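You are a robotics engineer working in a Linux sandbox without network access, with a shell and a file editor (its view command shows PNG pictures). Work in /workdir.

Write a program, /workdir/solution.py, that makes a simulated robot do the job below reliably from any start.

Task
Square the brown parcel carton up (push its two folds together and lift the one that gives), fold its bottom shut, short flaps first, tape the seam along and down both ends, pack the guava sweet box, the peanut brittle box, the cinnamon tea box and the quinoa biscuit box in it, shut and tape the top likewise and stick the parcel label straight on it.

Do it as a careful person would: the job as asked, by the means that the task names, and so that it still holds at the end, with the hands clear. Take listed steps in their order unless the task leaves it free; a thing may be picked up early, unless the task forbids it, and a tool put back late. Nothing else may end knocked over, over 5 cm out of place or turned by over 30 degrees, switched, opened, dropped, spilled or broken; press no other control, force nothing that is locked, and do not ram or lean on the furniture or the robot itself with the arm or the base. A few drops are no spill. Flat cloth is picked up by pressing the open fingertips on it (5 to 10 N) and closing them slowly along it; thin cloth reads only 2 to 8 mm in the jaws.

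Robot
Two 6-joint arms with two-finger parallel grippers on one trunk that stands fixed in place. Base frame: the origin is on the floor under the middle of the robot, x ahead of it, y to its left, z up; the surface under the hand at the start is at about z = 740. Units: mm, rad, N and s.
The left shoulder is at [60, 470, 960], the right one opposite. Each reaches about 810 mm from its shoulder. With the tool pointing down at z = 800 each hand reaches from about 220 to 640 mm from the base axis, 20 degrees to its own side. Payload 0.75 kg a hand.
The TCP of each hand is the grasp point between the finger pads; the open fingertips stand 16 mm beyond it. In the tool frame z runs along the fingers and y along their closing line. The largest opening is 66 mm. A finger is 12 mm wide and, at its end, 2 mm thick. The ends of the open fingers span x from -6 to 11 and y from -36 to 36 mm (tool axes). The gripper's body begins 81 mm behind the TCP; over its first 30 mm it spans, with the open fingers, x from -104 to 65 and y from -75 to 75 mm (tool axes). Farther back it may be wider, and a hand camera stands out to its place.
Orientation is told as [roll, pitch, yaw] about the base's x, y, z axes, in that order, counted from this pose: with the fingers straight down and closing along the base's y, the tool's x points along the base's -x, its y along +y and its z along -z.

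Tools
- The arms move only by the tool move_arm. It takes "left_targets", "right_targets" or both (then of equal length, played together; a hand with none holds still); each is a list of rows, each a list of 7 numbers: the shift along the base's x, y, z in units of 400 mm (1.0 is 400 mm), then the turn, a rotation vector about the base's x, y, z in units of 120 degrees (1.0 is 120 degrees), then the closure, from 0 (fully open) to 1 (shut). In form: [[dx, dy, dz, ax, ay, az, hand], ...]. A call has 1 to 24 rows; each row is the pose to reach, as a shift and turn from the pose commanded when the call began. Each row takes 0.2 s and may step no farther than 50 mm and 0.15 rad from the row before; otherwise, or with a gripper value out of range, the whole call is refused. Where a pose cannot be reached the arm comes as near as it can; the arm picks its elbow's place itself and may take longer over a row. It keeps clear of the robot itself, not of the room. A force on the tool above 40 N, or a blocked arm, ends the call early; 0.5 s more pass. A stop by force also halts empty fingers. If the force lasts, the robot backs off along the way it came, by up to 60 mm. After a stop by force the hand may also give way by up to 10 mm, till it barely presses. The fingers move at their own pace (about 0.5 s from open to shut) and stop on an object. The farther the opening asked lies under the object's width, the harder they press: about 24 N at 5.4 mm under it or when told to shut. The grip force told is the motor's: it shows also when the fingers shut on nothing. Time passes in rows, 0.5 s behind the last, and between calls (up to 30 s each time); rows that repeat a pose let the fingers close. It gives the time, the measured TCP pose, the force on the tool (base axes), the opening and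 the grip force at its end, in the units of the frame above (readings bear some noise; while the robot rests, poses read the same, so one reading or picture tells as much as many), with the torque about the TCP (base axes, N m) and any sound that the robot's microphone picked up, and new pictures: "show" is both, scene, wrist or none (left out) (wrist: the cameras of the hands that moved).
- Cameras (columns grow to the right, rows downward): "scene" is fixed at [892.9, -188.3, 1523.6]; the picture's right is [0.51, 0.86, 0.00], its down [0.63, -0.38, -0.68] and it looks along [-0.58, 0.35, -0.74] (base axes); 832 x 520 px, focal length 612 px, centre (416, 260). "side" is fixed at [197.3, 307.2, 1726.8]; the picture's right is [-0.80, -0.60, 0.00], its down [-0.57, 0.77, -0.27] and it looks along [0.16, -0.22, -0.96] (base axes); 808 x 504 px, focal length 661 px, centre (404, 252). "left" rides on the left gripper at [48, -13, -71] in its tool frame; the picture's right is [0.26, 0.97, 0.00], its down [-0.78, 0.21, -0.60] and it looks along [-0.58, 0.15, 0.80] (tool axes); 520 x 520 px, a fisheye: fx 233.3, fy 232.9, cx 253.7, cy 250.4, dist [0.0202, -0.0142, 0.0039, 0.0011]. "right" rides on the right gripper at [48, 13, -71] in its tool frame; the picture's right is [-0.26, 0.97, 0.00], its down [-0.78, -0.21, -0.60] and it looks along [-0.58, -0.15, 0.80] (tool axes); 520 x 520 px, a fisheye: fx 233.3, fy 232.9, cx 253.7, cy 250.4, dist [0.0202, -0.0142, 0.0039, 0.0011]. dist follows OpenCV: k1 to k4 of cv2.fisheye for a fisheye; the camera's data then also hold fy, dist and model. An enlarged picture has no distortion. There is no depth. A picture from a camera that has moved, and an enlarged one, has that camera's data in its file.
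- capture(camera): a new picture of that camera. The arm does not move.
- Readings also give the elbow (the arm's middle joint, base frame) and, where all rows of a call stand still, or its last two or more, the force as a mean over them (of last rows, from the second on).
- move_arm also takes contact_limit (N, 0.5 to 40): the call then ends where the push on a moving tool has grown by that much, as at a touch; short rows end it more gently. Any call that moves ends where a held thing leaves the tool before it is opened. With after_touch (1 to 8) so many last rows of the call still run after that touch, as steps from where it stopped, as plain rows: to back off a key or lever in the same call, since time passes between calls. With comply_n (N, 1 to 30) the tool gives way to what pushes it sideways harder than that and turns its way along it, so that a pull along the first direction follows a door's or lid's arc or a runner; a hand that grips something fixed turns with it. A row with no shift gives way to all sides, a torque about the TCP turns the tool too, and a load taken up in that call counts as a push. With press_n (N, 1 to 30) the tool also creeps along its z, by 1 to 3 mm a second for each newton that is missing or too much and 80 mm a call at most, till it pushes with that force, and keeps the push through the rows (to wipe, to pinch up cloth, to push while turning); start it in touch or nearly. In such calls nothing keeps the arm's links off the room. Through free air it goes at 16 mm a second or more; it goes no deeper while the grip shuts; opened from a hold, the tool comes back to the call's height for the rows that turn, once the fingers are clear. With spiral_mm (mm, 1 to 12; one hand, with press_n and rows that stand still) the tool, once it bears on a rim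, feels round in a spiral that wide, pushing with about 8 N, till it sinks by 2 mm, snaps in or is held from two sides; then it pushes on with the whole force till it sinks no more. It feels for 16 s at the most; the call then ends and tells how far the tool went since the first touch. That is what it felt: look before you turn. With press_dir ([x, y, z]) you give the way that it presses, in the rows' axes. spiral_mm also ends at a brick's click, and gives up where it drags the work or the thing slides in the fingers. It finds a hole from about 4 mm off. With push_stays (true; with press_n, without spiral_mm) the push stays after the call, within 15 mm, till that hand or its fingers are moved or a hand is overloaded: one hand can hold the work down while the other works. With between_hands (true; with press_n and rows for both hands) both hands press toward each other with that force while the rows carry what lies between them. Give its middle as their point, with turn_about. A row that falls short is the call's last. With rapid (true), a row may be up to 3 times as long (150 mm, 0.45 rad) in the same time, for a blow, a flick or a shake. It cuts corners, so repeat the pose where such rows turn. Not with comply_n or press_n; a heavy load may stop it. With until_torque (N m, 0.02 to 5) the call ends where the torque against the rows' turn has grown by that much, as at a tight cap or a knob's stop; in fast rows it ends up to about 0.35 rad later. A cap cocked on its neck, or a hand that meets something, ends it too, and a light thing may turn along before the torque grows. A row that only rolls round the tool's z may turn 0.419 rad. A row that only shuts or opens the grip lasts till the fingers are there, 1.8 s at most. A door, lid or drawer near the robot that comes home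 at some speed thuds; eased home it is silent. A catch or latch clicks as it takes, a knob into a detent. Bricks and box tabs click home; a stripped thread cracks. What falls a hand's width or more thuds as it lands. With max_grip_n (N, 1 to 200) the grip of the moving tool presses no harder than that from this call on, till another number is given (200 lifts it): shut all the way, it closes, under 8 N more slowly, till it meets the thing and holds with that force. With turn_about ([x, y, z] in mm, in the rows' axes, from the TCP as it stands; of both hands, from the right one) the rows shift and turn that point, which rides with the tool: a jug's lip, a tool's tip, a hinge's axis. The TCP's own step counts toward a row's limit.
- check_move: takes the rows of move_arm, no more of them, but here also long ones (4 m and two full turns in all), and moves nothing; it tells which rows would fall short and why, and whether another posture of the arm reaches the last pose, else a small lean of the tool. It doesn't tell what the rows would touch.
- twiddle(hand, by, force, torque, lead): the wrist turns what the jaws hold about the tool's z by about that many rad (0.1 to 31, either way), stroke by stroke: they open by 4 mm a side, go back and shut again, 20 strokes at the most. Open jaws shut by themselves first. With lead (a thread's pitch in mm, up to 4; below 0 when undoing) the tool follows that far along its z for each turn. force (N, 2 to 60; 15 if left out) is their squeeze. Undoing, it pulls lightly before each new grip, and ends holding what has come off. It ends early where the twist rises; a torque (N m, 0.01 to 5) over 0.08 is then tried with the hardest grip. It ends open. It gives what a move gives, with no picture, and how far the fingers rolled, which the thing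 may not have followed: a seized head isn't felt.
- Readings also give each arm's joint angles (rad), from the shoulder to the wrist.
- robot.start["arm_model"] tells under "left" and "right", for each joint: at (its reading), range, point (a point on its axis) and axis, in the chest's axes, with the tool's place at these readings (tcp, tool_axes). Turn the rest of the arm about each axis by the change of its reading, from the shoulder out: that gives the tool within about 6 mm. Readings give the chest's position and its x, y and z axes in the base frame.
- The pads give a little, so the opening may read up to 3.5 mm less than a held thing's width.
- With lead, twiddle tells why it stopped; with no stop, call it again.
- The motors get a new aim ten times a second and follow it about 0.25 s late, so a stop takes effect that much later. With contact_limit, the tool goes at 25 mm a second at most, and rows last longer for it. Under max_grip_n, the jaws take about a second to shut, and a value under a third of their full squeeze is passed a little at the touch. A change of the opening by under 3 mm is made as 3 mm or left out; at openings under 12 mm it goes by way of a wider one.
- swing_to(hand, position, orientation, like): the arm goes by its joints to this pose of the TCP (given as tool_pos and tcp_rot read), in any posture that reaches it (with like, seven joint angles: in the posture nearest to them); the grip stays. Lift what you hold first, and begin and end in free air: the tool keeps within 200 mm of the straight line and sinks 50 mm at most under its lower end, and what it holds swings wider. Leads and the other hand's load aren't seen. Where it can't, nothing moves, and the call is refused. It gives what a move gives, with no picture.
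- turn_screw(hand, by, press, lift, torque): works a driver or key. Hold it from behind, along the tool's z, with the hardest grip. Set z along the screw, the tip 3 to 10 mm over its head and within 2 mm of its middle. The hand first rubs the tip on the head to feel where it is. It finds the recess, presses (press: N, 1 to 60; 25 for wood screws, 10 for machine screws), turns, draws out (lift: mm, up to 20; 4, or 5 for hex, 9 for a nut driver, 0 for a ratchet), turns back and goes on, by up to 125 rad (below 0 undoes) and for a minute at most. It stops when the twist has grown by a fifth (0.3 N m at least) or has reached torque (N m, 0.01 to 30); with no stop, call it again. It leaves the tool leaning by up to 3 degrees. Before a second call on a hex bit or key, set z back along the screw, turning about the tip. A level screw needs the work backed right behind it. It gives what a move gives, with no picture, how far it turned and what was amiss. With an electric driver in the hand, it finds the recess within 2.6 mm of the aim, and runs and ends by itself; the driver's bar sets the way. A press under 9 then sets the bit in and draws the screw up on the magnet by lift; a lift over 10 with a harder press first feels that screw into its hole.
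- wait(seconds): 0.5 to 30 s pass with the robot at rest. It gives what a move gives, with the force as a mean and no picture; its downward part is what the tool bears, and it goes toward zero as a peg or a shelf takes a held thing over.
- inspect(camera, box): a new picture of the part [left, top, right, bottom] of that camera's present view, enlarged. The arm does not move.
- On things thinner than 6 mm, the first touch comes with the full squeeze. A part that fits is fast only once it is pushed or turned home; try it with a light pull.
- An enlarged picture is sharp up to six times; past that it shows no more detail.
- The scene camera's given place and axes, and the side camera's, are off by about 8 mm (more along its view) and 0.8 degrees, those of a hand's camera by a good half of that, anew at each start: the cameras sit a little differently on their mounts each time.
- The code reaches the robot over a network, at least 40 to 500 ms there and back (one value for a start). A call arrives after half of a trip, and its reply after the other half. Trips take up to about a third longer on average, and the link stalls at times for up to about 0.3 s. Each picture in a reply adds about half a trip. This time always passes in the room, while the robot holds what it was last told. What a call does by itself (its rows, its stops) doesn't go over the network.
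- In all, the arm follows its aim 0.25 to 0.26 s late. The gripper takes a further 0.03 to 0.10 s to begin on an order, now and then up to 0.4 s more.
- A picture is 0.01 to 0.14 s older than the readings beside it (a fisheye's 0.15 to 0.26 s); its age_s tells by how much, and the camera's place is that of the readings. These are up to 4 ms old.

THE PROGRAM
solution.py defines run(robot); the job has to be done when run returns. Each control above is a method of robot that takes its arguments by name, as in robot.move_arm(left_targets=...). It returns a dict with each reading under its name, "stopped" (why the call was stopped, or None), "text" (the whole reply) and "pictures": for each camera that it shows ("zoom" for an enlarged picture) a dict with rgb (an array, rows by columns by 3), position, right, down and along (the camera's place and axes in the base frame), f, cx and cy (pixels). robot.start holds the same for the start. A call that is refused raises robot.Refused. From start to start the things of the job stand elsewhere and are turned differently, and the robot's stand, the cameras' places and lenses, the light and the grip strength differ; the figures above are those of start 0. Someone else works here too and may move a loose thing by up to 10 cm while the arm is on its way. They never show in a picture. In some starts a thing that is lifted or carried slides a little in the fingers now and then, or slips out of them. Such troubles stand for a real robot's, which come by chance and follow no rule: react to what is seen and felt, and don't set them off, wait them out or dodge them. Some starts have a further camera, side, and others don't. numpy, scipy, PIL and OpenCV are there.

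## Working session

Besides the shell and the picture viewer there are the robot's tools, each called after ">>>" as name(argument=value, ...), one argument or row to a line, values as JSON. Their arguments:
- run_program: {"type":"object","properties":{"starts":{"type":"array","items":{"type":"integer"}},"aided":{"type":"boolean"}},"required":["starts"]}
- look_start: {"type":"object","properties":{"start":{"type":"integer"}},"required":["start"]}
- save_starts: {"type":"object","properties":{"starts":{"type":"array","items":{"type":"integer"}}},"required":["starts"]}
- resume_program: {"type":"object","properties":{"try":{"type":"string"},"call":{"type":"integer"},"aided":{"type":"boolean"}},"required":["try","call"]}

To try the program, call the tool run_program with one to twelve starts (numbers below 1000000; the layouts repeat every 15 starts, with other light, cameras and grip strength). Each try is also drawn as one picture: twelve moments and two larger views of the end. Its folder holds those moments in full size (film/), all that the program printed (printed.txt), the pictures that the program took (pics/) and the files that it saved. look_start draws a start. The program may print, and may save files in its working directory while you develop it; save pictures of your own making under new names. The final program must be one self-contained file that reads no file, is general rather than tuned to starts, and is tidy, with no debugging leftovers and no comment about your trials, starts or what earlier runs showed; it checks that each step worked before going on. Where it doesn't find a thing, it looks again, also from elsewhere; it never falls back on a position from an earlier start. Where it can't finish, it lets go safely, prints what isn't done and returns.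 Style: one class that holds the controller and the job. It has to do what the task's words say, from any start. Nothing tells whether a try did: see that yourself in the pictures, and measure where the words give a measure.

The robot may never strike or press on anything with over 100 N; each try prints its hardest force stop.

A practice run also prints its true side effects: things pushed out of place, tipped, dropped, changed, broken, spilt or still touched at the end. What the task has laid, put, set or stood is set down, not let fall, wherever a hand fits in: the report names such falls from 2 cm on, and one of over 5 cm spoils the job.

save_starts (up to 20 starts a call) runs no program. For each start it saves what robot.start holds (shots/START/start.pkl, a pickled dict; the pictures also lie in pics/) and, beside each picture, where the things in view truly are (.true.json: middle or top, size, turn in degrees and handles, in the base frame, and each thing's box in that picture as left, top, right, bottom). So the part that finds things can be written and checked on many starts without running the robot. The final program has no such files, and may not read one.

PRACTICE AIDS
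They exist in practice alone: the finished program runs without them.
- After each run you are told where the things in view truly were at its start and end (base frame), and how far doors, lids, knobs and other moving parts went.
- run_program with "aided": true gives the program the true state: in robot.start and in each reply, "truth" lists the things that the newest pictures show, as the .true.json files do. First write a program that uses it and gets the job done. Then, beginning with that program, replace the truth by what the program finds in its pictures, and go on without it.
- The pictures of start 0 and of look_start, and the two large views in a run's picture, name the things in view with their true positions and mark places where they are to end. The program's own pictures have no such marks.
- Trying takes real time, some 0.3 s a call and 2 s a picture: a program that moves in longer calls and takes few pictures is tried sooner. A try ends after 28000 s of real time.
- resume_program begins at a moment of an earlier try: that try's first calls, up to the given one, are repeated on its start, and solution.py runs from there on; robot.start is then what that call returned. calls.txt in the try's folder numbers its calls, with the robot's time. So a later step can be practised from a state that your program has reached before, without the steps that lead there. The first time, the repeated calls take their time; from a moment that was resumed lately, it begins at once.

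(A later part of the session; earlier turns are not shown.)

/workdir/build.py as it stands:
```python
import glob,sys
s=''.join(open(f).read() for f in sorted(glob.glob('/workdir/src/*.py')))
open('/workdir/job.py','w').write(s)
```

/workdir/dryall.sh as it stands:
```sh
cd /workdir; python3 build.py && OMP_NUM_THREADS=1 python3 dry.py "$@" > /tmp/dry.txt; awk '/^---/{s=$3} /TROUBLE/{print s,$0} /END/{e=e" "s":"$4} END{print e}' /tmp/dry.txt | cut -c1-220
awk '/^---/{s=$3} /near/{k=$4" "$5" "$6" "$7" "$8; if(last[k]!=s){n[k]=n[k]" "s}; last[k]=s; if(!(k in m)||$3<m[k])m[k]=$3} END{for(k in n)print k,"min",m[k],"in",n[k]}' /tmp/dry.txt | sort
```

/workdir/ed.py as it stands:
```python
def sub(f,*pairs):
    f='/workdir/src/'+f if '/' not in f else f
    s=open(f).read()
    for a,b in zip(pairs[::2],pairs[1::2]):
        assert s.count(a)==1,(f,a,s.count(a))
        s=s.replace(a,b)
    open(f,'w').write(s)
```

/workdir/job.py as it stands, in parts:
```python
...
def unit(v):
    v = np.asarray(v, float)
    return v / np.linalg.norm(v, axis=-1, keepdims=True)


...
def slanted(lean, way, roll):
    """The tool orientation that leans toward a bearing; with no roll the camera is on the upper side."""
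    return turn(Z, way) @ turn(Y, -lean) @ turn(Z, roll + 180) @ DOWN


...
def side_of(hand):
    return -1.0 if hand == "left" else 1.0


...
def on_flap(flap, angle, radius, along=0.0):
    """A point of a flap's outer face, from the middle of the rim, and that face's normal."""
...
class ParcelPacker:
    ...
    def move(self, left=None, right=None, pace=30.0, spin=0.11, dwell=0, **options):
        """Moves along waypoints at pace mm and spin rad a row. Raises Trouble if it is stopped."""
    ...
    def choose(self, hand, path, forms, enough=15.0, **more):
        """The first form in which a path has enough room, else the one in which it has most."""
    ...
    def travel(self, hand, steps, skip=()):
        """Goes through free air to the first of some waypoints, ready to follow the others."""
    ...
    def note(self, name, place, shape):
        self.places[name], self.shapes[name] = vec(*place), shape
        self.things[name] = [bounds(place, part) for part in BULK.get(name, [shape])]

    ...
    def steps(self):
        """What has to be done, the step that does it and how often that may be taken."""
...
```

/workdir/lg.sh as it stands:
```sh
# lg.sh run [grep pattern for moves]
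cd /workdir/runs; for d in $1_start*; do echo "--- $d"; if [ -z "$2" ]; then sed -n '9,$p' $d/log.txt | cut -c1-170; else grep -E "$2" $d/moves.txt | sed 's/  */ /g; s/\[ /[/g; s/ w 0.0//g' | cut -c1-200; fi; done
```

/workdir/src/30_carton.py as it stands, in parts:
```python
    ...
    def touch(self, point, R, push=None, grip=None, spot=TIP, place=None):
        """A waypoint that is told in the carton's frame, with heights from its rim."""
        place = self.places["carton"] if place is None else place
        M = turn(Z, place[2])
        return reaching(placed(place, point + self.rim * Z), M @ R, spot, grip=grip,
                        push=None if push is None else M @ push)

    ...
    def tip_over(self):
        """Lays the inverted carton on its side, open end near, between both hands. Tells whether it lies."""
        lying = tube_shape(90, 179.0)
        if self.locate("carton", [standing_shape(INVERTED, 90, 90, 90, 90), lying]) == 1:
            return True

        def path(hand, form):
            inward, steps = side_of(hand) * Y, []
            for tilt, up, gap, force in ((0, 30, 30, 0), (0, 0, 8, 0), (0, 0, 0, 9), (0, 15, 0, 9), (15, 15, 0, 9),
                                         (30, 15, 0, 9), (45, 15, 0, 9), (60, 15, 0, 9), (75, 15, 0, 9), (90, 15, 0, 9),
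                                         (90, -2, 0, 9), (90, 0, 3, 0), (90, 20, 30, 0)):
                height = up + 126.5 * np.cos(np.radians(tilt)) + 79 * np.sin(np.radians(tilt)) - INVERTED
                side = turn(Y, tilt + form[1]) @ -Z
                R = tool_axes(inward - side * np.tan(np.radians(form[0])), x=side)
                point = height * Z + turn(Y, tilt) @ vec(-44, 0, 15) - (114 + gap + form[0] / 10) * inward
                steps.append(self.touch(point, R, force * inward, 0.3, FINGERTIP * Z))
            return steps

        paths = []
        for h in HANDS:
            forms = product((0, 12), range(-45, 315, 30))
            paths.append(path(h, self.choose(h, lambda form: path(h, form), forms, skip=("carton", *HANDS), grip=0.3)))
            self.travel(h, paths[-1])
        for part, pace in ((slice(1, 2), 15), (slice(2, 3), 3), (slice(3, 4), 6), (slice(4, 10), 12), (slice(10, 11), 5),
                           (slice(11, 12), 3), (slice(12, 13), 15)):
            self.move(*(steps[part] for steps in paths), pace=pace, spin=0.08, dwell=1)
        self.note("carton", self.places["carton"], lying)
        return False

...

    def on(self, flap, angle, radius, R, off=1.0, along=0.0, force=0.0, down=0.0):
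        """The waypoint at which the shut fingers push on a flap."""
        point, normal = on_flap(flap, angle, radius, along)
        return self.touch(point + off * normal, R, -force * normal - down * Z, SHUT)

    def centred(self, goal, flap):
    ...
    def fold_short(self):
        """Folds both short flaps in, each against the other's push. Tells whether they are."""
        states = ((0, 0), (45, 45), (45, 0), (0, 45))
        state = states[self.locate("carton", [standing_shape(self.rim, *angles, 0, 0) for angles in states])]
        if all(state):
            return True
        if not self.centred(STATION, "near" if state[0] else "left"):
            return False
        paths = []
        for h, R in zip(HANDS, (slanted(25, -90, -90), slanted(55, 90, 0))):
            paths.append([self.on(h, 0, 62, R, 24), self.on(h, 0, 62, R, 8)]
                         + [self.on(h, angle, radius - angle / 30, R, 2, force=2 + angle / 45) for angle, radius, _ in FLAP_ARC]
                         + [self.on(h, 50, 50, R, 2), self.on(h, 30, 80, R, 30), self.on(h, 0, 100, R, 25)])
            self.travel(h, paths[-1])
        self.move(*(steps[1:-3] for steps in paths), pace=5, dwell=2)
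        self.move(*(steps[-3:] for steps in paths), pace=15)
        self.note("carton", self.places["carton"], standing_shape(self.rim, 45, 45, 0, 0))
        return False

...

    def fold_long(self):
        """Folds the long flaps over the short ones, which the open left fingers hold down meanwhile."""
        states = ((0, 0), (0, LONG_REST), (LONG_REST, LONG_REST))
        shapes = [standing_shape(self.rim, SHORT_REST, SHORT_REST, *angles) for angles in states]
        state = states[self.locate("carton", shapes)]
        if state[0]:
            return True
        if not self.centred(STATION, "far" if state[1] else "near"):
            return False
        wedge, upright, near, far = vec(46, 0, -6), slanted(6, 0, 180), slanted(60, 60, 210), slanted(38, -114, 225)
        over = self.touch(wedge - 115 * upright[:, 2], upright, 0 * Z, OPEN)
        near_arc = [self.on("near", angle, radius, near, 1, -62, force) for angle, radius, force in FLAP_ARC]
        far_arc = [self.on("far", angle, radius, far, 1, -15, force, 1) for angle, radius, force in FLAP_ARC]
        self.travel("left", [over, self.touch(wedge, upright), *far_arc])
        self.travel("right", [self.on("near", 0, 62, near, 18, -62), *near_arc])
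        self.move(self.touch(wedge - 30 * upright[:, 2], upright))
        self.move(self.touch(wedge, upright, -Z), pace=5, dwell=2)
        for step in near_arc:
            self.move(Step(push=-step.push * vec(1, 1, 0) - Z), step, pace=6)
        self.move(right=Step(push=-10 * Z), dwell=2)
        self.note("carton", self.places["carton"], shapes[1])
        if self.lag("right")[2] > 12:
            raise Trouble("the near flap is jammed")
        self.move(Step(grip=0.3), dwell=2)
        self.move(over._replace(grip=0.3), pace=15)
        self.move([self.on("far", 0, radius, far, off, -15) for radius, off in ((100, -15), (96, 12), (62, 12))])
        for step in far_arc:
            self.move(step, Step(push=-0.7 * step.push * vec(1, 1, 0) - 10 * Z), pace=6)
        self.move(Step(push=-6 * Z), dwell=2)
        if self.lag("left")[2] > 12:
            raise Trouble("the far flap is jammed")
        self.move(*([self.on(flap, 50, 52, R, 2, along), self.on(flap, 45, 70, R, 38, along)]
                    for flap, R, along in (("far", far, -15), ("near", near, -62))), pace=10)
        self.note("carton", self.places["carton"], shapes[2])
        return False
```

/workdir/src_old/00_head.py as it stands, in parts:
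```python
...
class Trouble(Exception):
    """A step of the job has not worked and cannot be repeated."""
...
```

```bash
cd /workdir; bash lg.sh 063 | cut -c1-175
```

```text
--- 063_start1
  30 == 1 square the carton t=36/106
  34   loca carton 0 [447.8 281.   -0.5] moved [-0.5  0.   0. ] err [-1.8 -0.5  0.2] q77 s97 wall 2/2 b:0,-0,0,0 t:0,?,0,?
  34   slide [447.8 281.   -0.5] [405. 270. -25.]
  38   conf carton 0 [448.2 280.5  -0.8] moved [ 0.5 -0.5 -0.2] err [-1.3 -1.1 -0. ] q69 s92 wall 2/2 b:0,-0,0,0 t:0,?,?,?
  45   loca carton 0 [429.9 276.5 -13.8] moved [ 3.5  1.  -1. ] err [-0.4  1.5 -0.1] q72 s97 wall 2/2 b:0,0,0,0 t:?,-0,?,0
  45   slide [429.9 276.5 -13.8] [405. 270. -25.]
  50   conf carton 0 [425.9 273.5 -13.1] moved [-4.  -3.   0.6] err [-4.3 -1.5  0.6] q64 s93 wall 2/2 b:0,0,0,0 t:0,-0,?,?
  58   loca carton 0 [409.  264.2 -23.5] moved [ 4.  -5.8  1.5] err [-3.4 -4.7 -0.3] q77 s98 wall 2/2 b:0,0,0,0 t:?,-0,?,0
  58   slide [409.  264.2 -23.5] [405. 270. -25.]
  62   conf carton 0 [411.8 266.2 -23.5] moved [2.8 2.  0. ] err [-0.6 -2.8 -0.3] q64 s93 wall 2/2 b:0,0,0,0 t:0,-0,0,?
  69   loca carton 0 [409.5 267.2 -23.8] moved [ 4.5 -2.8  1.2] err [-2.5 -3.3  0.2] q75 s97 wall 2/2 b:0,0,0,0 t:?,-0,?,0
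  69   slide [409.5 267.2 -23.8] [405. 270. -25.]
  73   conf carton 0 [409.8 268.2 -24.5] moved [ 0.2  1.  -0.8] err [-2.2 -2.3 -0.6] q64 s94 wall 2/2 b:0,0,0,0 t:0,-0,?,0
  80   loca carton 0 [405.  272.2 -25.1] moved [ 0.   2.2 -0.1] err [-2.3 -0.3  0.2] q75 s97 wall 2/2 b:0,0,0,0 t:?,-0,?,0
  80   folds [405.  272.2 -25.1] 2 (30, -30)
  85   conf carton 0 [404.  273.2 -24.8] moved [-1.   1.   0.4] err [-3.3  0.6  0.6] q79 s98 wall 2/2 b:0,0,0,0 t:0,-0,0,?
 107   loca carton 5 [390.3 234.7 -25.1] moved [-1.5 -9.5  0. ] err [ 0.5  2.  -0.2] q64 s94 wall 82/82 b:0,0,0,0 t:0,-0,?,0
 107 == 2 stand it bottom up t=260/360
 111   loca carton 0 [390.3 234.2 -25.6] moved [ 0.  -0.5 -0.5] err [ 0.5  1.5 -0.7] q63 s97 wall 82/82 b:0,0,0,0 t:0,-0,?,0
 116   conf carton 0 [389.8 239.9 -26. ] moved [-0.5  5.8 -0.4] err [-0.   7.2 -1. ] q55 s89 wall 82/82 b:0,0,0,0 t:0,-0,?,0
 128   loca carton 1 [418.  262.5 -11. ] moved [3.  4.5 1. ] err [3.4 1.  0.3] q58 s98 wall 82/82 b:0,0,0,0 t:?,-0,1,?
 128 == 3 fold the bottom's short flaps t=305/409
 132   loca carton 0 [417.8 262.8 -11.6] moved [-0.2  0.2 -0.6] err [ 3.1  1.3 -0.3] q59 s98 wall 82/82 b:0,0,0,0 t:?,-0,1,?
 143   loca carton None [417.8 262.8 -11.6] moved [0. 0. 0.] err [ 13.   43.3 -42.7] q40 s91 wall 62/62 b:1,1,-1,-1 t:?,0,-0,?
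 147   loca carton None [417.8 262.8 -11.6] moved [0. 0. 0.] err [ 12.9  43.3 -42.7] q37 s90 wall 62/62 b:1,1,-1,-1 t:?,0,?,?
 151   loca carton None [417.8 262.8 -11.6] moved [0. 0. 0.] err [ 13.   43.3 -42.7] q38 s90 wall 62/62 b:1,1,-1,-1 t:?,0,-0,?
 151 TROUBLE the carton cannot be found [('fold_short', 1142), ('locate', 872)]
 151 FAILED fold the bottom's short flaps 
 151 END stage 3 t=355
--- 063_start11
  30 == 1 square the carton t=41/104
  34   loca carton 0 [374.  218.5   2.2] moved [-1.   1.5 -0.2] err [-1.  -0.5  0.1] q77 s98 wall 2/2 b:0,-0,0,0 t:?,-0,?,0
  34   slide [374.  218.5   2.2] [405. 230. -25.]
  39   conf carton 0 [377.5 218.2   0.9] moved [ 3.5 -0.2 -1.4] err [ 2.5 -0.8 -1.2] q61 s96 wall 2/2 b:0,-0,0,0 t:0,-0,0,0
  48   loca carton 0 [401.2 230.5 -25.8] moved [-3.8  0.5 -0.8] err [-1.1 -4.  -0.5] q75 s98 wall 2/2 b:0,?,-0,0 t:?,0,0,0
  48   folds [401.2 230.5 -25.8] 2 (30, -30)
  53   conf carton 0 [398.  235.5 -25. ] moved [-3.2  5.   0.8] err [-4.4  1.   0.2] q84 s80 wall 2/2 b:0,0,-0,0 t:0,0,0,?
  72   loca carton 5 [378.3 191.6 -24. ] moved [ -9.5 -11.    1.8] err [-1.4 -1.8  1.2] q61 s98 wall 82/82 b:0,0,0,0 t:0,0,?,0
  72 == 2 stand it bottom up t=186/259
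  76   loca carton 0 [379.8 193.8 -25. ] moved [ 1.5  2.2 -1. ] err [0.2 0.5 0.2] q61 s98 wall 82/82 b:0,0,?,0 t:0,0,?,0
  80   conf carton 0 [381.8 195.8 -25. ] moved [2. 2. 0.] err [2.1 2.5 0.2] q57 s82 wall 82/82 b:0,0,0,0 t:?,0,?,0
  93   loca carton 1 [423.  261.  -10.4] moved [8.  3.  1.6] err [5.  1.1 0.7] q61 s98 wall 81/81 b:0,0,0,0 t:?,0,1,?
  93 == 3 fold the bottom's short flaps t=235/312
  97   loca carton 0 [422.5 260.2  -9.8] moved [-0.5 -0.8  0.6] err [4.5 0.3 1.4] q58 s98 wall 81/81 b:0,0,0,0 t:?,0,1,?
 108   loca carton None [422.5 260.2  -9.8] moved [0. 0. 0.] err [ 22.   48.3 -42.7] q36 s90 wall 61/61 b:1,1,-1,-1 t:?,0,-0,?
 112   loca carton None [422.5 260.2  -9.8] moved [0. 0. 0.] err [ 21.9  48.2 -42.7] q32 s94 wall 61/61 b:1,1,-1,-1 t:?,0,?,?
 116   loca carton None [422.5 260.2  -9.8] moved [0. 0. 0.] err [ 22.   48.3 -42.7] q42 s90 wall 61/61 b:1,1,-1,-1 t:?,0,-0,?
 116 TROUBLE the carton cannot be found [('fold_short', 1142), ('locate', 872)]
 116 FAILED fold the bottom's short flaps 
 116 END stage 3 t=288
--- 063_start14
  30 == 1 square the carton t=37/95
  34   loca carton 0 [429.2 187.5   2.4] moved [0.  0.8 0. ] err [-1.1 -1.5  0. ] q79 s98 wall 2/2 b:0,-0,0,0 t:?,?,?,0
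  34   slide [429.2 187.5   2.4] [405. 210. -25.]
  38   conf carton 0 [428.2 187.5   0.2] moved [-1.   0.  -2.1] err [-2.2 -1.5 -2.1] q58 s95 wall 2/2 b:0,-0,0,0 t:0,?,0,0
  46   loca carton 0 [430.5 200.5 -18.4] moved [25.5 -9.5  6.6] err [-1.9 -1.2  0.1] q74 s98 wall 2/2 b:0,-0,-0,0 t:0,-0,0,0
  46   slide [430.5 200.5 -18.4] [405. 210. -25.]
  50   conf carton 0 [430.8 199.  -19.4] moved [ 0.2 -1.5 -1. ] err [-1.6 -2.7 -0.9] q59 s97 wall 2/2 b:0,-0,-0,0 t:0,-0,?,?
  57   loca carton 0 [408.  207.  -25.8] moved [ 3.  -3.  -0.8] err [-2.4 -3.5 -0.2] q78 s98 wall 2/2 b:0,-0,0,0 t:?,-0,?,0
  57   folds [408.  207.  -25.8] 2 (30, -30)
  62   conf carton 0 [407.  211.2 -25.2] moved [-1.   4.2  0.5] err [-3.3  0.7  0.3] q76 s99 wall 2/2 b:0,-0,0,0 t:0,-0,0,?
  84   loca carton 5 [387.8 168.8 -24.8] moved [ -6.8 -10.2   1. ] err [0.  1.4 0.5] q72 s99 wall 85/85 b:0,-0,0,0 t:0,-0,?,0
  84 == 2 stand it bottom up t=206/280
  88   loca carton 0 [387.5 168.3 -24.6] moved [-0.2 -0.5  0.1] err [-0.2  0.9  0.7] q70 s99 wall 85/85 b:0,-0,?,0 t:0,-0,?,0
  92   conf carton 0 [382.8 160.6 -22.8] moved [-4.8 -7.8  1.9] err [-5.  -6.9  2.5] q64 s97 wall 85/85 b:0,-0,0,0 t:?,-0,?,0
 105   loca carton 1 [416.5 260.  -11.8] moved [1.5 2.  0.2] err [2.2 2.3 0.7] q64 s98 wall 84/84 b:0,-0,0,1 t:?,-0,1,?
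 105 == 3 fold the bottom's short flaps t=252/328
 109   loca carton 0 [415.8 259.  -11.5] moved [-0.8 -1.   0.2] err [1.5 1.3 1. ] q63 s98 wall 84/84 b:0,-0,0,1 t:?,-0,1,?
 120   loca carton None [415.8 259.  -11.5] moved [0. 0. 0.] err [ 21.4  40.7 -41.6] q39 s90 wall 61/61 b:1,1,-1,-1 t:?,0,0,?
 124   loca carton None [415.8 259.  -11.5] moved [0. 0. 0.] err [ 21.4  40.8 -41.6] q39 s91 wall 61/61 b:1,1,-1,-1 t:?,0,?,?
 128   loca carton None [415.8 259.  -11.5] moved [0. 0. 0.] err [ 21.4  40.7 -41.6] q43 s90 wall 61/61 b:1,1,-1,-1 t:?,0,0,?
 128 TROUBLE the carton cannot be found [('fold_short', 1142), ('locate', 872)]
 128 FAILED fold the bottom's short flaps 
 128 END stage 3 t=301
--- 063_start2
  30 == 1 square the carton t=36/98
  34   loca carton 0 [380.5 234.   -3.5] moved [ 0.5  3.5 -0.1] err [-1.7  1.5  0. ] q76 s98 wall 2/2 b:0,-0,0,0 t:?,-0,?,0
  34   slide [380.5 234.   -3.5] [420. 230. -25.]
  39   conf carton 0 [382.  228.5  -3.5] moved [ 1.5 -5.5  0. ] err [-0.2 -4.   0. ] q60 s95 wall 2/2 b:0,-0,0,0 t:0,-0,?,?
  48   loca carton 0 [419.2 231.8 -25. ] moved [-0.8  1.8  0. ] err [-0.5  0.1 -0.2] q76 s98 wall 2/2 b:0,-0,-0,0 t:?,-0,?,0
  48   folds [419.2 231.8 -25. ] 2 (30, -30)
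  53   conf carton 0 [416.2 233.8 -24.2] moved [-3.   2.   0.8] err [-3.6  2.1  0.6] q72 s98 wall 2/2 b:0,-0,-0,? t:0,-0,0,?
  73   loca carton 5 [400.1 194.9 -24.5] moved [-6.  -8.8  0.5] err [-0.8 -1.   0.2] q53 s97 wall 81/81 b:0,-0,0,0 t:0,-0,?,0
  73 == 2 stand it bottom up t=179/245
  77   loca carton 0 [399.1 195.2 -24.5] moved [-1.   0.2  0. ] err [-1.9 -0.8  0.2] q55 s97 wall 81/81 b:0,-0,?,0 t:0,-0,?,0
  81   conf carton 0 [399.6 199.2 -26.1] moved [ 0.5  4.  -1.6] err [-1.4  3.2 -1.4] q47 s93 wall 81/81 b:0,-0,0,0 t:?,-0,?,0
  93   loca carton 1 [421.  263.8 -11. ] moved [6.  5.8 1. ] err [4.  1.6 0.2] q54 s97 wall 80/80 b:0,-0,0,1 t:?,-0,1,?
  93 == 3 fold the bottom's short flaps t=222/289
  97   loca carton 0 [421.  263.5 -10.9] moved [ 0.  -0.2  0.1] err [4.  1.3 0.3] q53 s97 wall 80/80 b:0,-0,0,1 t:?,-0,1,?
 108   loca carton None [421.  263.5 -10.9] moved [0. 0. 0.] err [ 24.7  42.  -42.7] q34 s89 wall 61/61 b:1,1,-1,-1 t:?,-0,0,?
 112   loca carton None [421.  263.5 -10.9] moved [0. 0. 0.] err [ 24.7  42.  -42.7] q28 s90 wall 61/61 b:1,1,-1,-1 t:?,-0,?,?
 116   loca carton None [421.  263.5 -10.9] moved [0. 0. 0.] err [ 24.7  42.  -42.7] q40 s89 wall 61/61 b:1,1,-1,-1 t:?,-0,0,?
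 116 TROUBLE the carton cannot be found [('fold_short', 1142), ('locate', 872)]
 116 FAILED fold the bottom's short flaps 
 116 END stage 3 t=272
--- 063_start3
  30 == 1 square the carton t=38/105
  34   loca carton 0 [480.2 175.  -11.6] moved [0.2 1.8 0.6] err [1.1 0.4 0.5] q81 s99 wall 2/2 b:0,-0,0,0 t:0,-0,?,0
  34   slide [480.2 175.  -11.6] [449. 220. -15.]
  38   conf carton 0 [481.5 173.  -12.6] moved [ 1.2 -2.  -1. ] err [ 2.4 -1.6 -0.5] q67 s95 wall 2/2 b:0,-0,0,0 t:0,-0,?,?
  45   loca carton 0 [448.2 219.8 -14.5] moved [-0.8 -0.2  0.5] err [0.3 0.2 0.2] q77 s99 wall 2/2 b:0,-0,-0,0 t:0,-0,?,0
  45   folds [448.2 219.8 -14.5] 2 (0, 0)
  49   conf carton 0 [448.8 219.8 -14.5] moved [0.5 0.  0. ] err [0.7 0.3 0.2] q69 s99 wall 2/2 b:0,-0,-0,? t:0,-0,-0,0
  69   loca carton 5 [438.7 176.7 -14.5] moved [ -1.8 -13.    0. ] err [ 0.4 -0.4 -0.3] q70 s99 wall 84/84 b:0,-0,0,-0 t:0,-0,?,0
  69 == 2 stand it bottom up t=166/236
  73   loca carton 0 [438.7 177.  -13.5] moved [0.  0.2 1. ] err [ 0.4 -0.2  0.7] q70 s99 wall 84/84 b:0,-0,?,-0 t:0,-0,?,0
  77   conf carton 0 [437.  172.7 -13.5] moved [-1.8 -4.2  0. ] err [-1.4 -4.5  0.7] q64 s97 wall 84/84 b:0,-0,0,-0 t:?,-0,?,0
  89   loca carton 1 [418.2 261.  -13. ] moved [ 3.2  3.  -1. ] err [ 2.7  0.  -0.1] q63 s97 wall 84/84 b:0,-0,0,0 t:?,-0,1,?
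  89 == 3 fold the bottom's short flaps t=212/280
  93   loca carton 0 [418.8 261.8 -13. ] moved [0.5 0.8 0. ] err [ 3.2  0.8 -0.1] q63 s97 wall 84/84 b:0,-0,0,0 t:?,-0,1,?
 104   loca carton None [418.8 261.8 -13. ] moved [0. 0. 0.] err [ 27.2  45.  -41. ] q45 s90 wall 61/61 b:1,1,-1,-1 t:?,-0,-0,?
 108   loca carton 3 [398.8 185.5  26.9] moved [-20.  -76.2  39.9] err [  7.2 -31.3  -1.1] q49 s91 wall 61/61 b:1,1,-1,-1 t:?,-0,-0,?
 111 TROUBLE the left hand has missed the carton [('fold_short', 1145), ('centred', 1136), ('shift_carton', 1118)]
 111 FAILED fold the bottom's short flaps 
 111 END stage 3 t=264
--- 063_start9
  30 == 1 square the carton t=49/96
  34   loca carton 0 [471.5 183.2   4.1] moved [0.5 1.  0.1] err [ 0.5 -1.   0.2] q79 s98 wall 2/2 b:0,-0,0,0 t:0,?,?,0
  34   slide [471.5 183.2   4.1] [390. 220.   5.]
  38   conf carton 0 [472.5 183.2   2.5] moved [ 1.   0.  -1.6] err [ 1.5 -1.1 -1.5] q57 s95 wall 2/? b:0,-0,0,0 t:0,?,?,?
  46   loca carton 0 [390. 217.   6.] moved [ 0. -3.  1.] err [-1.8 -1.   1. ] q78 s98 wall 2/2 b:0,-0,0,0 t:0,?,0,0
  46   folds [390. 217.   6.] 2 (30, 0)
  50   conf carton 0 [389.  215.    5.6] moved [-1.  -2.  -0.4] err [-2.7 -3.1  0.6] q75 s98 wall 2/2 b:0,-0,0,? t:0,?,?,0
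  58 TROUBLE the folds do not give [('square', 956), ('push_folds', 83), ('push_folds', 1027)]
  70   loca carton 0 [398.5 173.   10.1] moved [  8.5 -44.    4.1] err [ 0.1 -1.7 -0.1] q77 s98 wall 2/2 b:0,0,0,-0 t:0,?,0,0
  70   slide [398.5 173.   10.1] [390. 220.   5.]
  74   conf carton 0 [391.2 172.    8.6] moved [-7.2 -1.  -1.5] err [-7.2 -2.7 -1.6] q57 s97 wall 2/2 b:0,0,0,-0 t:0,?,0,0
  81   loca carton 0 [391.5 217.5   5.9] moved [ 1.5 -2.5  0.9] err [-0.3 -0.9  0.6] q79 s98 wall 2/2 b:0,0,0,-0 t:0,?,?,0
  81   folds [391.5 217.5   5.9] 2 (30, 0)
  85   conf carton 0 [389.8 215.2   6.1] moved [-1.8 -2.2  0.2] err [-2.1 -3.2  0.9] q78 s98 wall 2/2 b:0,0,0,? t:0,0,?,0
 105   loca carton 5 [391.7 178.4   5.1] moved [-3.  -8.2 -0.8] err [ 0.6 -1.5  0.2] q78 s98 wall 87/87 b:0,0,?,-0 t:0,0,?,0
 105 == 2 stand it bottom up t=304/389
 109   loca carton 0 [391.2 179.2   4.8] moved [-0.5  0.8 -0.4] err [ 0.1 -0.8 -0.2] q79 s99 wall 87/87 b:0,0,?,-0 t:0,0,?,0
 113   conf carton 0 [384.4 177.2   4.6] moved [-6.8 -2.  -0.1] err [-6.6 -2.8 -0.4] q71 s94 wall 87/87 b:0,0,0,-0 t:?,0,?,0
 125   loca carton 1 [419.  261.8 -12. ] moved [4.  3.8 0. ] err [ 3.5  0.3 -0.2] q62 s98 wall 86/86 b:0,0,0,0 t:?,0,0,?
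 125 == 3 fold the bottom's short flaps t=354/440
 129   loca carton 0 [418.  261.8 -12.5] moved [-1.   0.  -0.5] err [ 2.5  0.3 -0.7] q63 s98 wall 86/86 b:0,0,0,0 t:?,0,0,?
 140   loca carton 1 [415.8 262.  -12.5] moved [-2.2  0.2  0. ] err [ 0.7 -0.5 -0.2] q67 s97 wall 87/87 b:45,48,-2,-2 t:?,0,1,?
 140 == 4 crease the bottom's left flap t=397/484
 144   loca carton 0 [416.5 262.5 -12.2] moved [0.8 0.5 0.2] err [1.5 0.  0. ] q67 s97 wall 87/87 b:45,48,-2,-2 t:?,0,1,?
 149 == 5 crease the bottom's right flap t=418/505
 153   loca carton 0 [421.5 268.  -12.5] moved [ 5.   5.5 -0.2] err [ 1.  -0.3 -0.9] q68 s98 wall 87/87 b:77,48,-1,-2 t:?,0,1,?
 158 == 6 fold the bottom's long flaps t=439/526
 162   loca carton 0 [422.8 263.2 -12.4] moved [ 1.2 -4.8  0.1] err [ 2.4  0.8 -0.7] q70 s97 wall 87/87 b:77,76,-1,-1 t:?,0,1,?
 187 TROUBLE the far flap is jammed [('fold_long', 1206)]
 187 FAILED fold the bottom's long flaps 
 187 END stage 6 t=492
```

```bash
cd /workdir; grep -E "fold_long" runs/063_start9/moves.txt | sed 's/  */ /g; s/\[ /[/g; s/ w 0.0//g' | cut -c1-200; grep -hE "fold_short" runs/063_start{9,3}/moves.txt | sed 's/  */ /g; s/\[ /[/g; s/ w 0.0//g' | cut -c1-200
```

```text
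165 fold_long 1191 | l [43.1 -1.9 23.7] lag [0.2 -1.9 -0.1] F [0.3 -0.3 2. ] w 65.9 
166 fold_long 1192 | l [45.9 -1.4 -3.8] lag [-0.1 -1.4 2.2] F [0.8 -0.3 5.6] w 61.9 
167 fold_long 1194 | l [45.8 -1.2 -5.7] lag [-0.3 -1.1 0.3] F [2.9 -0.4 4.7] w 61.7 | r [-78.9 -61.8 63.7] lag [1.1 0.2 1.7] F [-2. -4.6 0.1] 
168 fold_long 1194 | l [44.8 -0.8 -6.9] lag [-1.2 -0.8 -0.9] F [5.7 -2.2 4.9] w 61.5 | r [-70.8 -61.4 63.8] lag [-1.4 0.6 3.1] F [-4.6 1.4 2.1] 
169 fold_long 1194 | l [44.5 -0.2 -7.3] lag [-1.4 -0.1 -1.3] F [3.6 -0.1 3.6] w 61.5 | r [-66.2 -60.5 62.2] lag [-6.8 1.4 4.7] F [-6.7 -6.4 4.5] 
170 fold_long 1194 | l [44.5 -0.1 -7.8] lag [-1.4 -0.1 -1.8] F [2.5 0.3 1. ] w 61.3 | r [-68.3 -59.3 52. ] lag [-17.5 2.5 0.2] F [-5.5 2.5 5.8] 
171 fold_long 1194 | l [44.6 0.2 -8.3] lag [-1.3 0.2 -2.3] F [4.5 -0.9 3.9] w 61.3 | r [-71. -56.8 40.9] lag [-31.1 4.9 -0.8] F [-6.9 -4. 5.9] 
172 fold_long 1194 | l [46.3 5.6 -7.9] lag [0.4 5.6 -1.9] F [1.8 1.3 2. ] w 61.5 | r [-72.6 -54.6 27.9] lag [-39.4 7.1 -1.1] F [-6.8 -0.1 5.1] 
173 fold_long 1194 | l [48.1 5.8 -7.6] lag [2.1 5.8 -1.6] F [4.4 0.3 2.6] w 61.7 | r [-74.1 -53.9 14.3] lag [-44.8 7.6 -1.7] F [-6. 0.6 5.1] 
174 fold_long 1194 | l [48.5 7. -7.7] lag [2.5 7. -1.7] F [2.2 1.6 1.9] w 61.9 | r [-73.4 -52.4 4.3] lag [-44.7 9.1 1.3] F [-4.5 1.6 8.1] 
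175 fold_long 1195 | r [-73.1 -52.7 2.1] lag [-44.4 8.8 -0.9] F [-5.1 6.3 11.6] 
176 fold_long 1199 | l [44.4 1.8 -9.9] lag [-1.5 1.8 -3.9] F [2.4 -0.2 1.2] w 46.0 
177 fold_long 1200 | l [34.1 0.5 109.1] lag [0.1 0.5 0.7] F [1.4 -0.5 -1.8] w 46.0 
178 fold_long 1201 | l [91.8 -15.1 71.7] lag [0.5 0. 9.7] F [9.3 1.2 8. ] 
179 fold_long 1203 | l [79.4 -14.7 61.5] lag [-0.7 0.3 -0.5] F [11.1 -0.1 1.6] | r [-55.9 -56.2 1.2] lag [-27.5 5.5 -1.8] F [-3.8 8.1 12.9] 
180 fold_long 1203 | l [65.5 -17.5 57.2] lag [-3.6 -2.6 -3.4] F [8.4 -0.4 0. ] | r [-39.3 -60. 1. ] lag [-11.1 1.9 -2. ] F [-4.2 4.1 12.3] 
181 fold_long 1203 | l [53.9 -17.4 52.6] lag [-5.1 -2.6 -4.8] F [8.7 -0.1 1.2] | r [-39.3 -60. 1. ] lag [-11.1 1.9 -2. ] F [-4.6 1.4 12.7] 
182 fold_long 1203 | l [45.3 -17. 46. ] lag [-4.9 -2.2 -5.8] F [9.1 0.1 -0.2] | r [-38.8 -60.1 1. ] lag [-10.7 1.8 -2. ] F [-4.5 -1.5 11.8] 
183 fold_long 1203 | l [36.4 -16.5 38. ] lag [-2.9 -1.7 -3.7] F [9.4 -0.5 0.4] | r [-38.8 -60.2 1. ] lag [-10.7 1.7 -2. ] F [-3.1 -1.5 11.1] 
184 fold_long 1203 | l [32.4 -16.2 35.4] lag [-0.5 -1.3 6.5] F [7.6 -1.6 7.5] | r [-39.9 -60.1 1.1] lag [-11.7 1.9 -1.9] F [-3.2 -5.4 13.1] 
185 fold_long 1203 | l [32.4 -15.9 33.3] lag [3.2 -1.1 17.6] F [5.8 -1.3 15. ] | r [-40. -59.9 1. ] lag [-11.8 2. -2. ] F [-2.3 -7.1 12.6] 
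186 fold_long 1203 | l [38.8 -15.8 30.7] lag [9.4 -0.7 28.1] F [0.7 0.9 31.2] | r [-39.8 -59.9 0.9] lag [-11.6 2. -2. ] F [-1.6 -3.7 12.1] 
187 fold_long 1204 | l [39.5 -15.2 30.5] lag [10.1 -0.1 27.9] F [-0.6 0.1 35. ] 
133 fold_short 1153 | l [-0.3 93.5 50. ] lag [-0.5 6.5 2.2] F [2.9 4.2 3.6] | r [3.8 -88.2 50.1] lag [3.8 -1.3 2.2] F [-3.4 -11.9 0.7] 
134 fold_short 1153 | l [-0.2 61.5 0. ] lag [-0.2 -4.5 -0.5] F [1.1 -1.5 5. ] | r [0.1 -67.1 0.1] lag [0.1 -1.1 -0.4] F [0.2 1.8 5.8] 
135 fold_short 1154 | l [-0.9 138.4 96.5] lag [-0.9 -0.7 0. ] F [-5.1 -0.4 -0.6] | r [-1.8 -138.1 94.8] lag [-1.8 0.9 -1.7] F [4.7 9. -0.4] 
97 fold_short 1153 | l [-0.4 87.8 47.7] lag [-0.4 0.9 -0.2] F [5.4 3.5 1.3] | r [5.6 -88.6 53.3] lag [5.4 -1.7 5.3] F [-3.1 -11.5 2.5] 
98 fold_short 1153 | l [-1.1 68.9 -2.8] lag [-1.1 2.8 -3.3] F [-0.1 1.4 1.8] | r [6.1 -67.9 0.5] lag [5.9 -2. -0. ] F [1.9 0.5 8. ] 
99 fold_short 1154 | l [-0.1 139.1 96.5] lag [-0.1 0.2 -0. ] F [-5.2 -1.3 -2.8] | r [-0.2 -137.7 96. ] lag [-0.2 1.3 -0.6] F [4.2 10. 0.8] 
```

View /workdir/runs/063_start9/film.png

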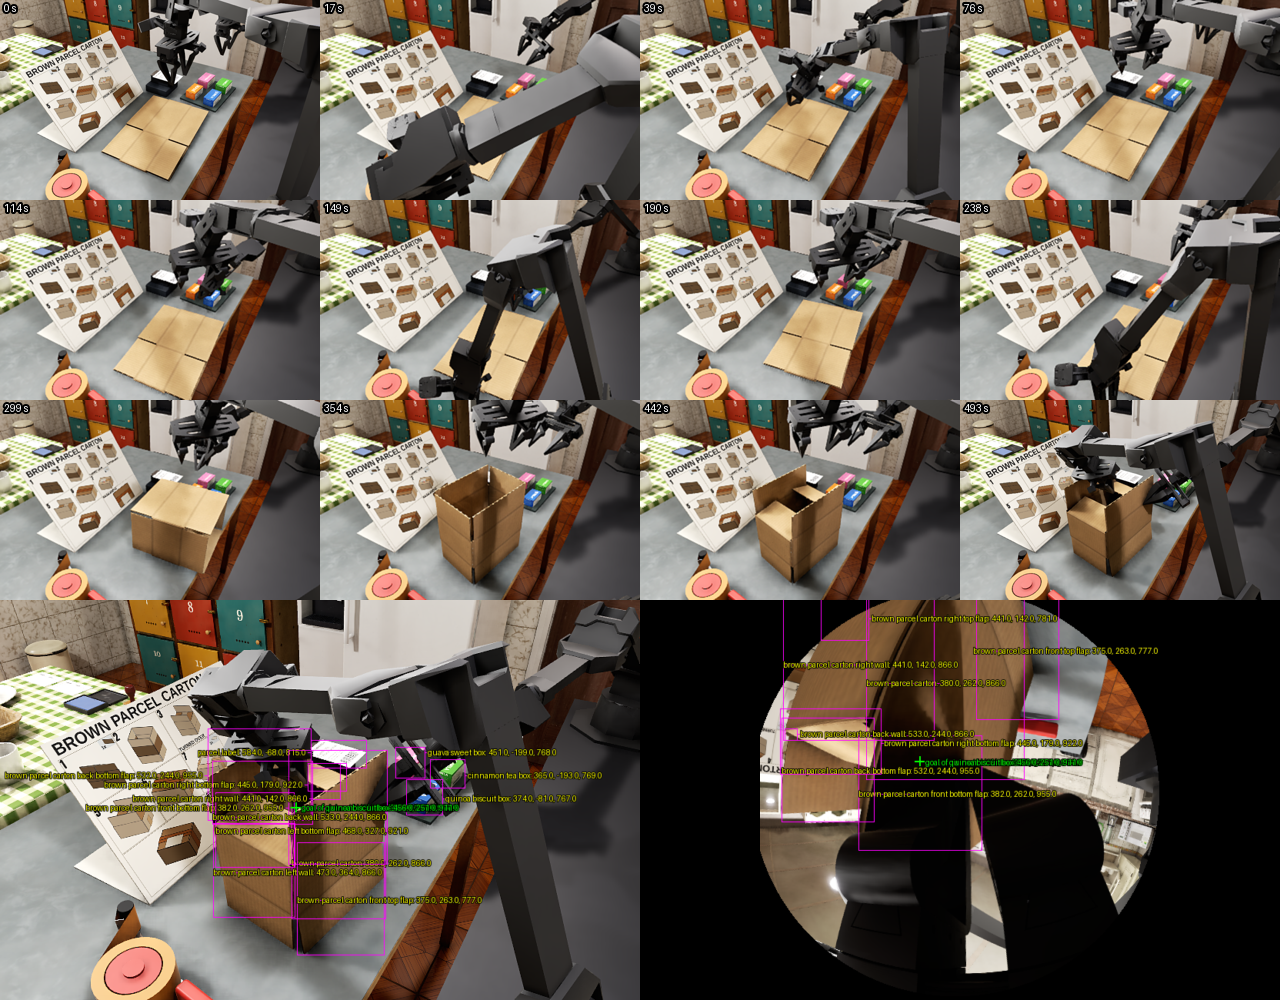

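```bash
cd /workdir; grep -rn -i "wedge" src_old*/ job_old.py | head -20; ls runs/027_start11 runs/028_start11 | head -40; cat runs/027_start11/printed.txt | cut -c1-200 | head -40
```

```text
runs/027_start11:
calls.txt
f20_scene.png
f45_scene.png
f90_scene.png
far.ck
film
film.png
moves.pkl
n30_scene.png
n60_scene.png
n90_scene.png
near.ck
out_scene.png
pics
printed.txt
rel.ck
rel_scene.png
solution.py
wedge_scene.png

runs/028_start11:
calls.txt
f20_scene.png
f45_scene.png
f90_scene.png
far.ck
film
film.png
gun.ck
gun_scene.png
lift_scene.png
moves.pkl
pics
printed.txt
rel_scene.png
solution.py
   frame [428.7 200.  866.2] a 92.7 h [  -0.    -0.1 -100. ] wall 87.9 n 10 res 1.8
   choose right [ 7.8 13.8 40.  60.  90. ]
wedge #134 t=186/7 |l [476.1 202.4 925.8] e=[ 0.2  0.2 -1.2] er=[ 0.  -0.1  0. ] F=[-0.3 -0.2  5.6] w=60.5 |r [ 366.2  -53.7 1039.2] e=[-0.7 -1.5  1.1] er=[ 0.2 -0.2 -0.3] F=[0.5 1.1 0.5] w=0.0
wedge: wall 88/88 bottom L91,R87,F-1,B-1 top L0,R-0,F0,B2 c [354.0, 199.0, 867.0] -87.0 90 in [431.0, 203.0, 911.0] -87.0
n0 #138 t=196/17 |l [475.2 202.5 921.9] e=[-0.7  0.3 -5.1] er=[0.4 0.3 0.1] F=[ 2.6 -1.1  3.3] w=60.5 |r [346.6 126.8 986.9] e=[ 0.3 -1.1 -5.7] er=[-0.6  0.1  0.2] F=[-6.  -9.3 -1.3] w=0.0
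n10 #139 t=197/19 |l [475.9 204.3 921.4] e=[-0.   2.1 -5.6] er=[0.3 0.4 1. ] F=[2.8 2.1 1.1] w=60.5 |r [356.8 127.3 986.5] e=[-0.1 -1.1 -4.8] er=[-0.6  0.2 -0. ] F=[-10.  -11.1   0.6] w=0.0
n20 #140 t=198/21 |l [475.9 204.4 921.3] e=[-0.   2.2 -5.7] er=[0.3 0.6 1. ] F=[3.8 0.7 1.6] w=60.5 |r [363.5 129.  983.8] e=[-3.4  0.1 -4.3] er=[-0.4 -0.1  0.2] F=[-11.2  -9.    2.8] w=0.0
n30 #141 t=200/23 |l [475.9 204.5 921.2] e=[-0.   2.3 -5.8] er=[0.3 0.6 1. ] F=[4.3 1.8 1. ] w=60.5 |r [371.1 131.3 979.1] e=[-4.5  2.1 -3.3] er=[-0.3  0.2  0.3] F=[-8.4 -4.6  3.9] w=0.0
n30: wall 88/88 bottom L94,R91,F30,B-1 top L0,R-0,F0,B1 c [354.0, 199.0, 866.0] -86.0 90 in [430.0, 205.0, 911.0] -86.0
n45 #143 t=202/26 |l [476.1 204.8 920.5] e=[ 0.2  2.6 -6.5] er=[0.3 0.6 1. ] F=[3.4 1.5 1.8] w=60.5 |r [382.9 132.5 970.6] e=[-3.7  2.7 -1.8] er=[0.  0.  0.6] F=[-7.4 -8.7  4. ] w=0.0
n60 #144 t=204/28 |l [476.1 204.8 920.4] e=[ 0.2  2.6 -6.6] er=[0.3 0.6 1. ] F=[0.  2.5 0.6] w=60.5 |r [390.9 133.1 960.7] e=[-3.5  2.9  0.4] er=[ 0.3 -0.1  0.5] F=[-5.4 -6.1  6.2] w=0.0
n60: wall 88/88 bottom L95,R91,F61,B-1 top L0,R-0,F0,B1 c [354.0, 199.0, 866.0] -86.0 90 in [431.0, 205.0, 911.0] -86.0
n75 #146 t=206/32 |l [475.9 204.4 920.3] e=[-0.   2.2 -6.7] er=[0.4 0.6 0.6] F=[-2.   0.9  1.4] w=60.5 |r [395.9 132.9 947.1] e=[-2.7  2.6  0. ] er=[ 0.3 -0.2  0.2] F=[0.7 1.  8.5] w=0.0
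n90 #147 t=207/33 |l [476.  204.6 920.3] e=[ 0.1  2.4 -6.7] er=[0.5 0.6 0.3] F=[-0.8  0.9  1.3] w=60.5 |r [397.5 133.  936.3] e=[-1.7  2.6  2.6] er=[ 0.6 -0.2  0.4] F=[ 0.2  3.  14.2] w=0.0
n90: wall 88/88 bottom L95,R92,F90,B-1 top L0,R-0,F0,B1 c [354.0, 199.0, 866.0] -86.0 90 in [431.0, 205.0, 911.0] -86.0
out #151 t=213/41 |l [ 464.2  202.4 1041. ] e=[-0.3  0.7 -1.3] er=[0.3 0.2 0.1] F=[ 0.  -0.4 -3.7] w=46.5 |r [397.3 132.8 936.2] e=[-1.9  2.4  2.6] er=[ 0.4 -0.5  0.5] F=[ 2.8  6.  17.3] w=0.0
out: wall 88/88 bottom L90,R90,F90,B-1 top L0,R-0,F1,B1 c [354.0, 199.0, 866.0] -86.0 90 in [430.0, 204.0, 911.0] -86.0
   frame [430.5 202.5 866.4] a 94.0 h [   0.    0. -100.] wall 88.4 n 10 res 1.8
CK near call 154
   choose left [  8.8  12.7  20.  240.  300. ]
f0 #156 t=219/50 |l [ 513.9  194.4 1001.1] e=[-1.8 -0.9  6.7] er=[-0.4 -0.4  0. ] F=[ 9.5 -2.5  7.1] w=0.0 |r [397.3 132.6 936.2] e=[-1.8  2.2  2.6] er=[ 0.5 -0.4  0.5] F=[ 1.8  5.4 17.7] w=0.0
f10 #157 t=221/51 |l [496.4 185.3 988. ] e=[-8.6 -9.2 -5. ] er=[ 0.4  1.2 -1.4] F=[10.4 -5.8  1.7] w=0.0 |r [398.2 132.8 936.3] e=[-1.   2.4  2.6] er=[ 0.4 -0.4  0.6] F=[-4.9 -2.5 14.7] w=0.0
f20 #158 t=222/52 |l [485.1 185.2 982.3] e=[-9.9 -8.6 -7.5] er=[ 0.4  1.3 -1.3] F=[10.4 -4.5  1.7] w=0.0 |r [398.4 132.8 936.3] e=[-0.8  2.4  2.6] er=[ 0.5 -0.4  0.5] F=[-3.8 -0.5 14.1] w=0.0
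f20: wall 88/88 bottom L90,R90,F90,B-6 top L0,R-0,F0,B1 c [355.0, 199.0, 866.0] -86.0 90 in [431.0, 204.0, 911.0] -86.0
f30 #160 t=224/55 |l [478.6 187.1 976.2] e=[-7.7 -6.2 -7.9] er=[ 0.7  1.2 -1.3] F=[10.2 -4.   1.2] w=0.0 |r [398.6 132.6 936.4] e=[-0.6  2.2  2.7] er=[ 0.5 -0.3  0.4] F=[-2.   2.3 15.2] w=0.0
f45 #161 t=226/57 |l [470.3 189.6 965.9] e=[-5.  -2.9 -8.3] er=[ 0.8  1.3 -1. ] F=[ 9.9 -4.3  1. ] w=0.0 |r [398.6 132.6 936.4] e=[-0.6  2.2  2.7] er=[ 0.5 -0.3  0.3] F=[-0.7  5.1 16.3] w=0.0
f45: wall 89/89 bottom L90,R90,F90,B-6 top L0,R-0,F0,B1 c [355.0, 199.0, 866.0] -86.0 90 in [432.0, 204.0, 911.0] -86.0
f60 #163 t=228/60 |l [464.2 191.8 954. ] e=[-3.3 -0.1 -8. ] er=[ 0.9  1.  -0.6] F=[ 8.8 -4.6  0.6] w=0.0 |r [398.6 132.7 936.2] e=[-0.6  2.3  2.6] er=[ 0.5 -0.6  0.3] F=[ 1.7  4.6 15.9] w=0.0
f75 #164 t=229/61 |l [461.9 192.2 944.7] e=[-1.4  0.6 -4. ] er=[ 0.6  0.2 -0.5] F=[ 8.6 -3.7  2.2] w=0.0 |r [398.5 132.6 936.3] e=[-0.7  2.3  2.6] er=[ 0.7 -0.2  0.4] F=[ 1.   3.7 17.9] w=0.0
f90 #165 t=231/63 |l [467.6 192.1 942.7] e=[4.9 0.5 7.3] er=[-0.3 -2.  -0.8] F=[ 5.5 -2.7 19.3] w=0.0 |r [398.2 133.  936. ] e=[-1.   2.6  2.4] er=[ 0.7 -0.2  0.3] F=[ 1.7  4.4 17.7] w=0.0
f90: wall 89/89 bottom L90,R90,F90,B-10 top L0,R-0,F0,B1 c [355.0, 199.0, 866.0] -86.0 90 in [431.0, 204.0, 911.0] -86.0
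CK far call 166
rel #167 t=234/67 |l [ 491.1  193.9 1006.6] e=[-0.4  0.2 -3.6] er=[ 0.6  0.4 -0.1] F=[-10.    3.7  -2.5] w=0.0 |r [ 374.9  128.6 1003.4] e=[ 1.2 -1.7 -5.1] er=[-0.6  0.1 -0.1] F=[ 2.6  6.2 -1.7] w=0.0
rel: wall 90/90 bottom L88,R87,F52,B-6 top L0,R-0,F0,B-0 c [355.0, 197.0, 866.0] -87.0 90 in [432.0, 201.0, 911.0] -87.0
   frame [432.  200.5 866.2] a 93.1 h [   0.1   -0.1 -100. ] wall 89.5 n 10 res 1.3
CK rel call 170
```

```bash
cd /workdir; python3 - <<'E'
from ed import sub
sub('30_carton.py','''    def on(self, flap, angle, radius, R, off=1.0, along=0.0, force=0.0, down=0.0):
        """The waypoint at which the shut fingers push on a flap."""
        point, normal = on_flap(flap, angle, radius, along)
        return self.touch(point + off * normal, R, -force * normal - down * Z, SHUT)
''','''    def on(self, flap, angle, radius, R, off=1.0, along=0.0, force=0.0, down=0.0, opening=0.0):
        """The waypoint at which the shut fingers, or the lower one of the open fingers, push on a flap."""
        point, normal = on_flap(flap, angle, radius, along)
        return self.touch(point + off * normal, R, -force * normal - down * Z, 1 - opening / 66,
                          TIP - np.sign(R[2, 1]) * opening / 2 * Y)
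''','''        paths = []
        for h, R in zip(HANDS, (slanted(25, -90, -90), slanted(55, 90, 0))):
            paths.append([self.on(h, 0, 62, R, 24), self.on(h, 0, 62, R, 8)]
                         + [self.on(h, angle, radius - angle / 30, R, 2, force=2 + angle / 45) for angle, radius, _ in FLAP_ARC]
                         + [self.on(h, 50, 50, R, 2), self.on(h, 30, 80, R, 30), self.on(h, 0, 100, R, 25)])
            self.travel(h, paths[-1])
        self.move(*(steps[1:-3] for steps in paths), pace=5, dwell=2)
''','''
        def path(hand, form):
            arc = [(angle, radius - angle / 30, 0, 2 + angle / 45) for angle, radius, _ in FLAP_ARC]
            R = slanted(form[0], 90 * side_of(hand), form[1])
            return [self.on(hand, angle, radius, R, off, force=force, opening=40) for angle, radius, off, force in
                    ((0, 105, 14, 0), (0, 62, 14, 0), (0, 62, 5, 0), *arc, (50, 50, 2, 0), (30, 80, 30, 0), (0, 110, 25, 0))]

        paths = []
        for h, leans in zip(HANDS, ((25, 35), (50, 55, 60))):
            paths.append(path(h, self.choose(h, lambda form: path(h, form), product(leans, (-90, 90)), skip=("carton", *HANDS))))
            self.travel(h, paths[-1])
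        self.move(*(steps[1] for steps in paths), pace=15)
        self.move(*(steps[2:-3] for steps in paths), pace=5, dwell=2)
''','''"""Folds both short flaps in, each against the other's push. Tells whether they are."""''',
'''"""Folds both short flaps in, each against the other's push; the pads keep the carton from skewing.
        Tells whether they are folded."""''',
'''wedge, upright, near, far = vec(46, 0, -6), slanted(6, 0, 180),''','''wedge, upright, near, far = vec(47, 0, -16), slanted(4, 0, 180),''',
'''over = self.touch(wedge - 115 * upright[:, 2]''','''over = self.touch(wedge - 125 * upright[:, 2]''',
'''        self.move(self.touch(wedge - 30 * upright[:, 2], upright))
        self.move(self.touch(wedge, upright, -Z), pace=5, dwell=2)
        for step in near_arc:
            self.move(Step(push=-step.push * vec(1, 1, 0) - Z), step, pace=6)
        self.move(right=Step(push=-10 * Z), dwell=2)
        self.note("carton", self.places["carton"], shapes[1])
        if self.lag("right")[2] > 12:
            raise Trouble("the near flap is jammed")
''','''        self.move(self.touch(wedge - 40 * upright[:, 2], upright))
        self.move(self.touch(wedge, upright, -4 * Z), pace=5, dwell=2)
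        self.push_flap("right", near_arc, 1.0, 4)
        self.move(right=Step(push=-10 * Z), dwell=2)
        self.note("carton", self.places["carton"], shapes[1])
''','''        for step in far_arc:
            self.move(step, Step(push=-0.7 * step.push * vec(1, 1, 0) - 10 * Z), pace=6)
        self.move(Step(push=-6 * Z), dwell=2)
        if self.lag("left")[2] > 12:
            raise Trouble("the far flap is jammed")
''','''        self.push_flap("left", far_arc, 0.7, 10)
        self.move(Step(push=-6 * Z), dwell=2)
''','''    def fold_long(self):''','''    def push_flap(self, hand, arc, share, down):
        """One hand follows a flap's arc, while the other presses down and bears a share of the push."""
        for step in arc:
            self.move(**{hand: step, HANDS[hand == "left"]: Step(push=-share * step.push * vec(1, 1, 0) - down * Z)}, pace=6)
            if self.lag(hand) @ unit(step.push) < -16:
                raise Trouble("a long flap is jammed")

    def fold_long(self):''')
E
LAST=8 bash dryall.sh 1 3 9 14; ls runs/063_start*/*.ck
```

```text
 1:8 3:8 9:8 14:8
background left put_back 1514  min -37 in  9
background left take_gun 1261  min -37 in  9
background left travel 629  min -37 in  9
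peanut brittle box right both min 7 in  14
peanut brittle box right feel_table min 1 in  9 14
peanut brittle box right settle min 7 in  14
runs/063_start1/s00_0.ck
runs/063_start1/s01_30.ck
runs/063_start1/s02_107.ck
runs/063_start1/s03_128.ck
runs/063_start11/s00_0.ck
runs/063_start11/s01_30.ck
runs/063_start11/s02_72.ck
runs/063_start11/s03_93.ck
runs/063_start14/s00_0.ck
runs/063_start14/s01_30.ck
runs/063_start14/s02_84.ck
runs/063_start14/s03_105.ck
runs/063_start2/s00_0.ck
runs/063_start2/s01_30.ck
runs/063_start2/s02_73.ck
runs/063_start2/s03_93.ck
runs/063_start3/s00_0.ck
runs/063_start3/s01_30.ck
runs/063_start3/s02_69.ck
runs/063_start3/s03_89.ck
runs/063_start9/s00_0.ck
runs/063_start9/s01_30.ck
runs/063_start9/s02_105.ck
runs/063_start9/s03_125.ck
runs/063_start9/s04_140.ck
runs/063_start9/s05_149.ck
runs/063_start9/s06_158.ck
```

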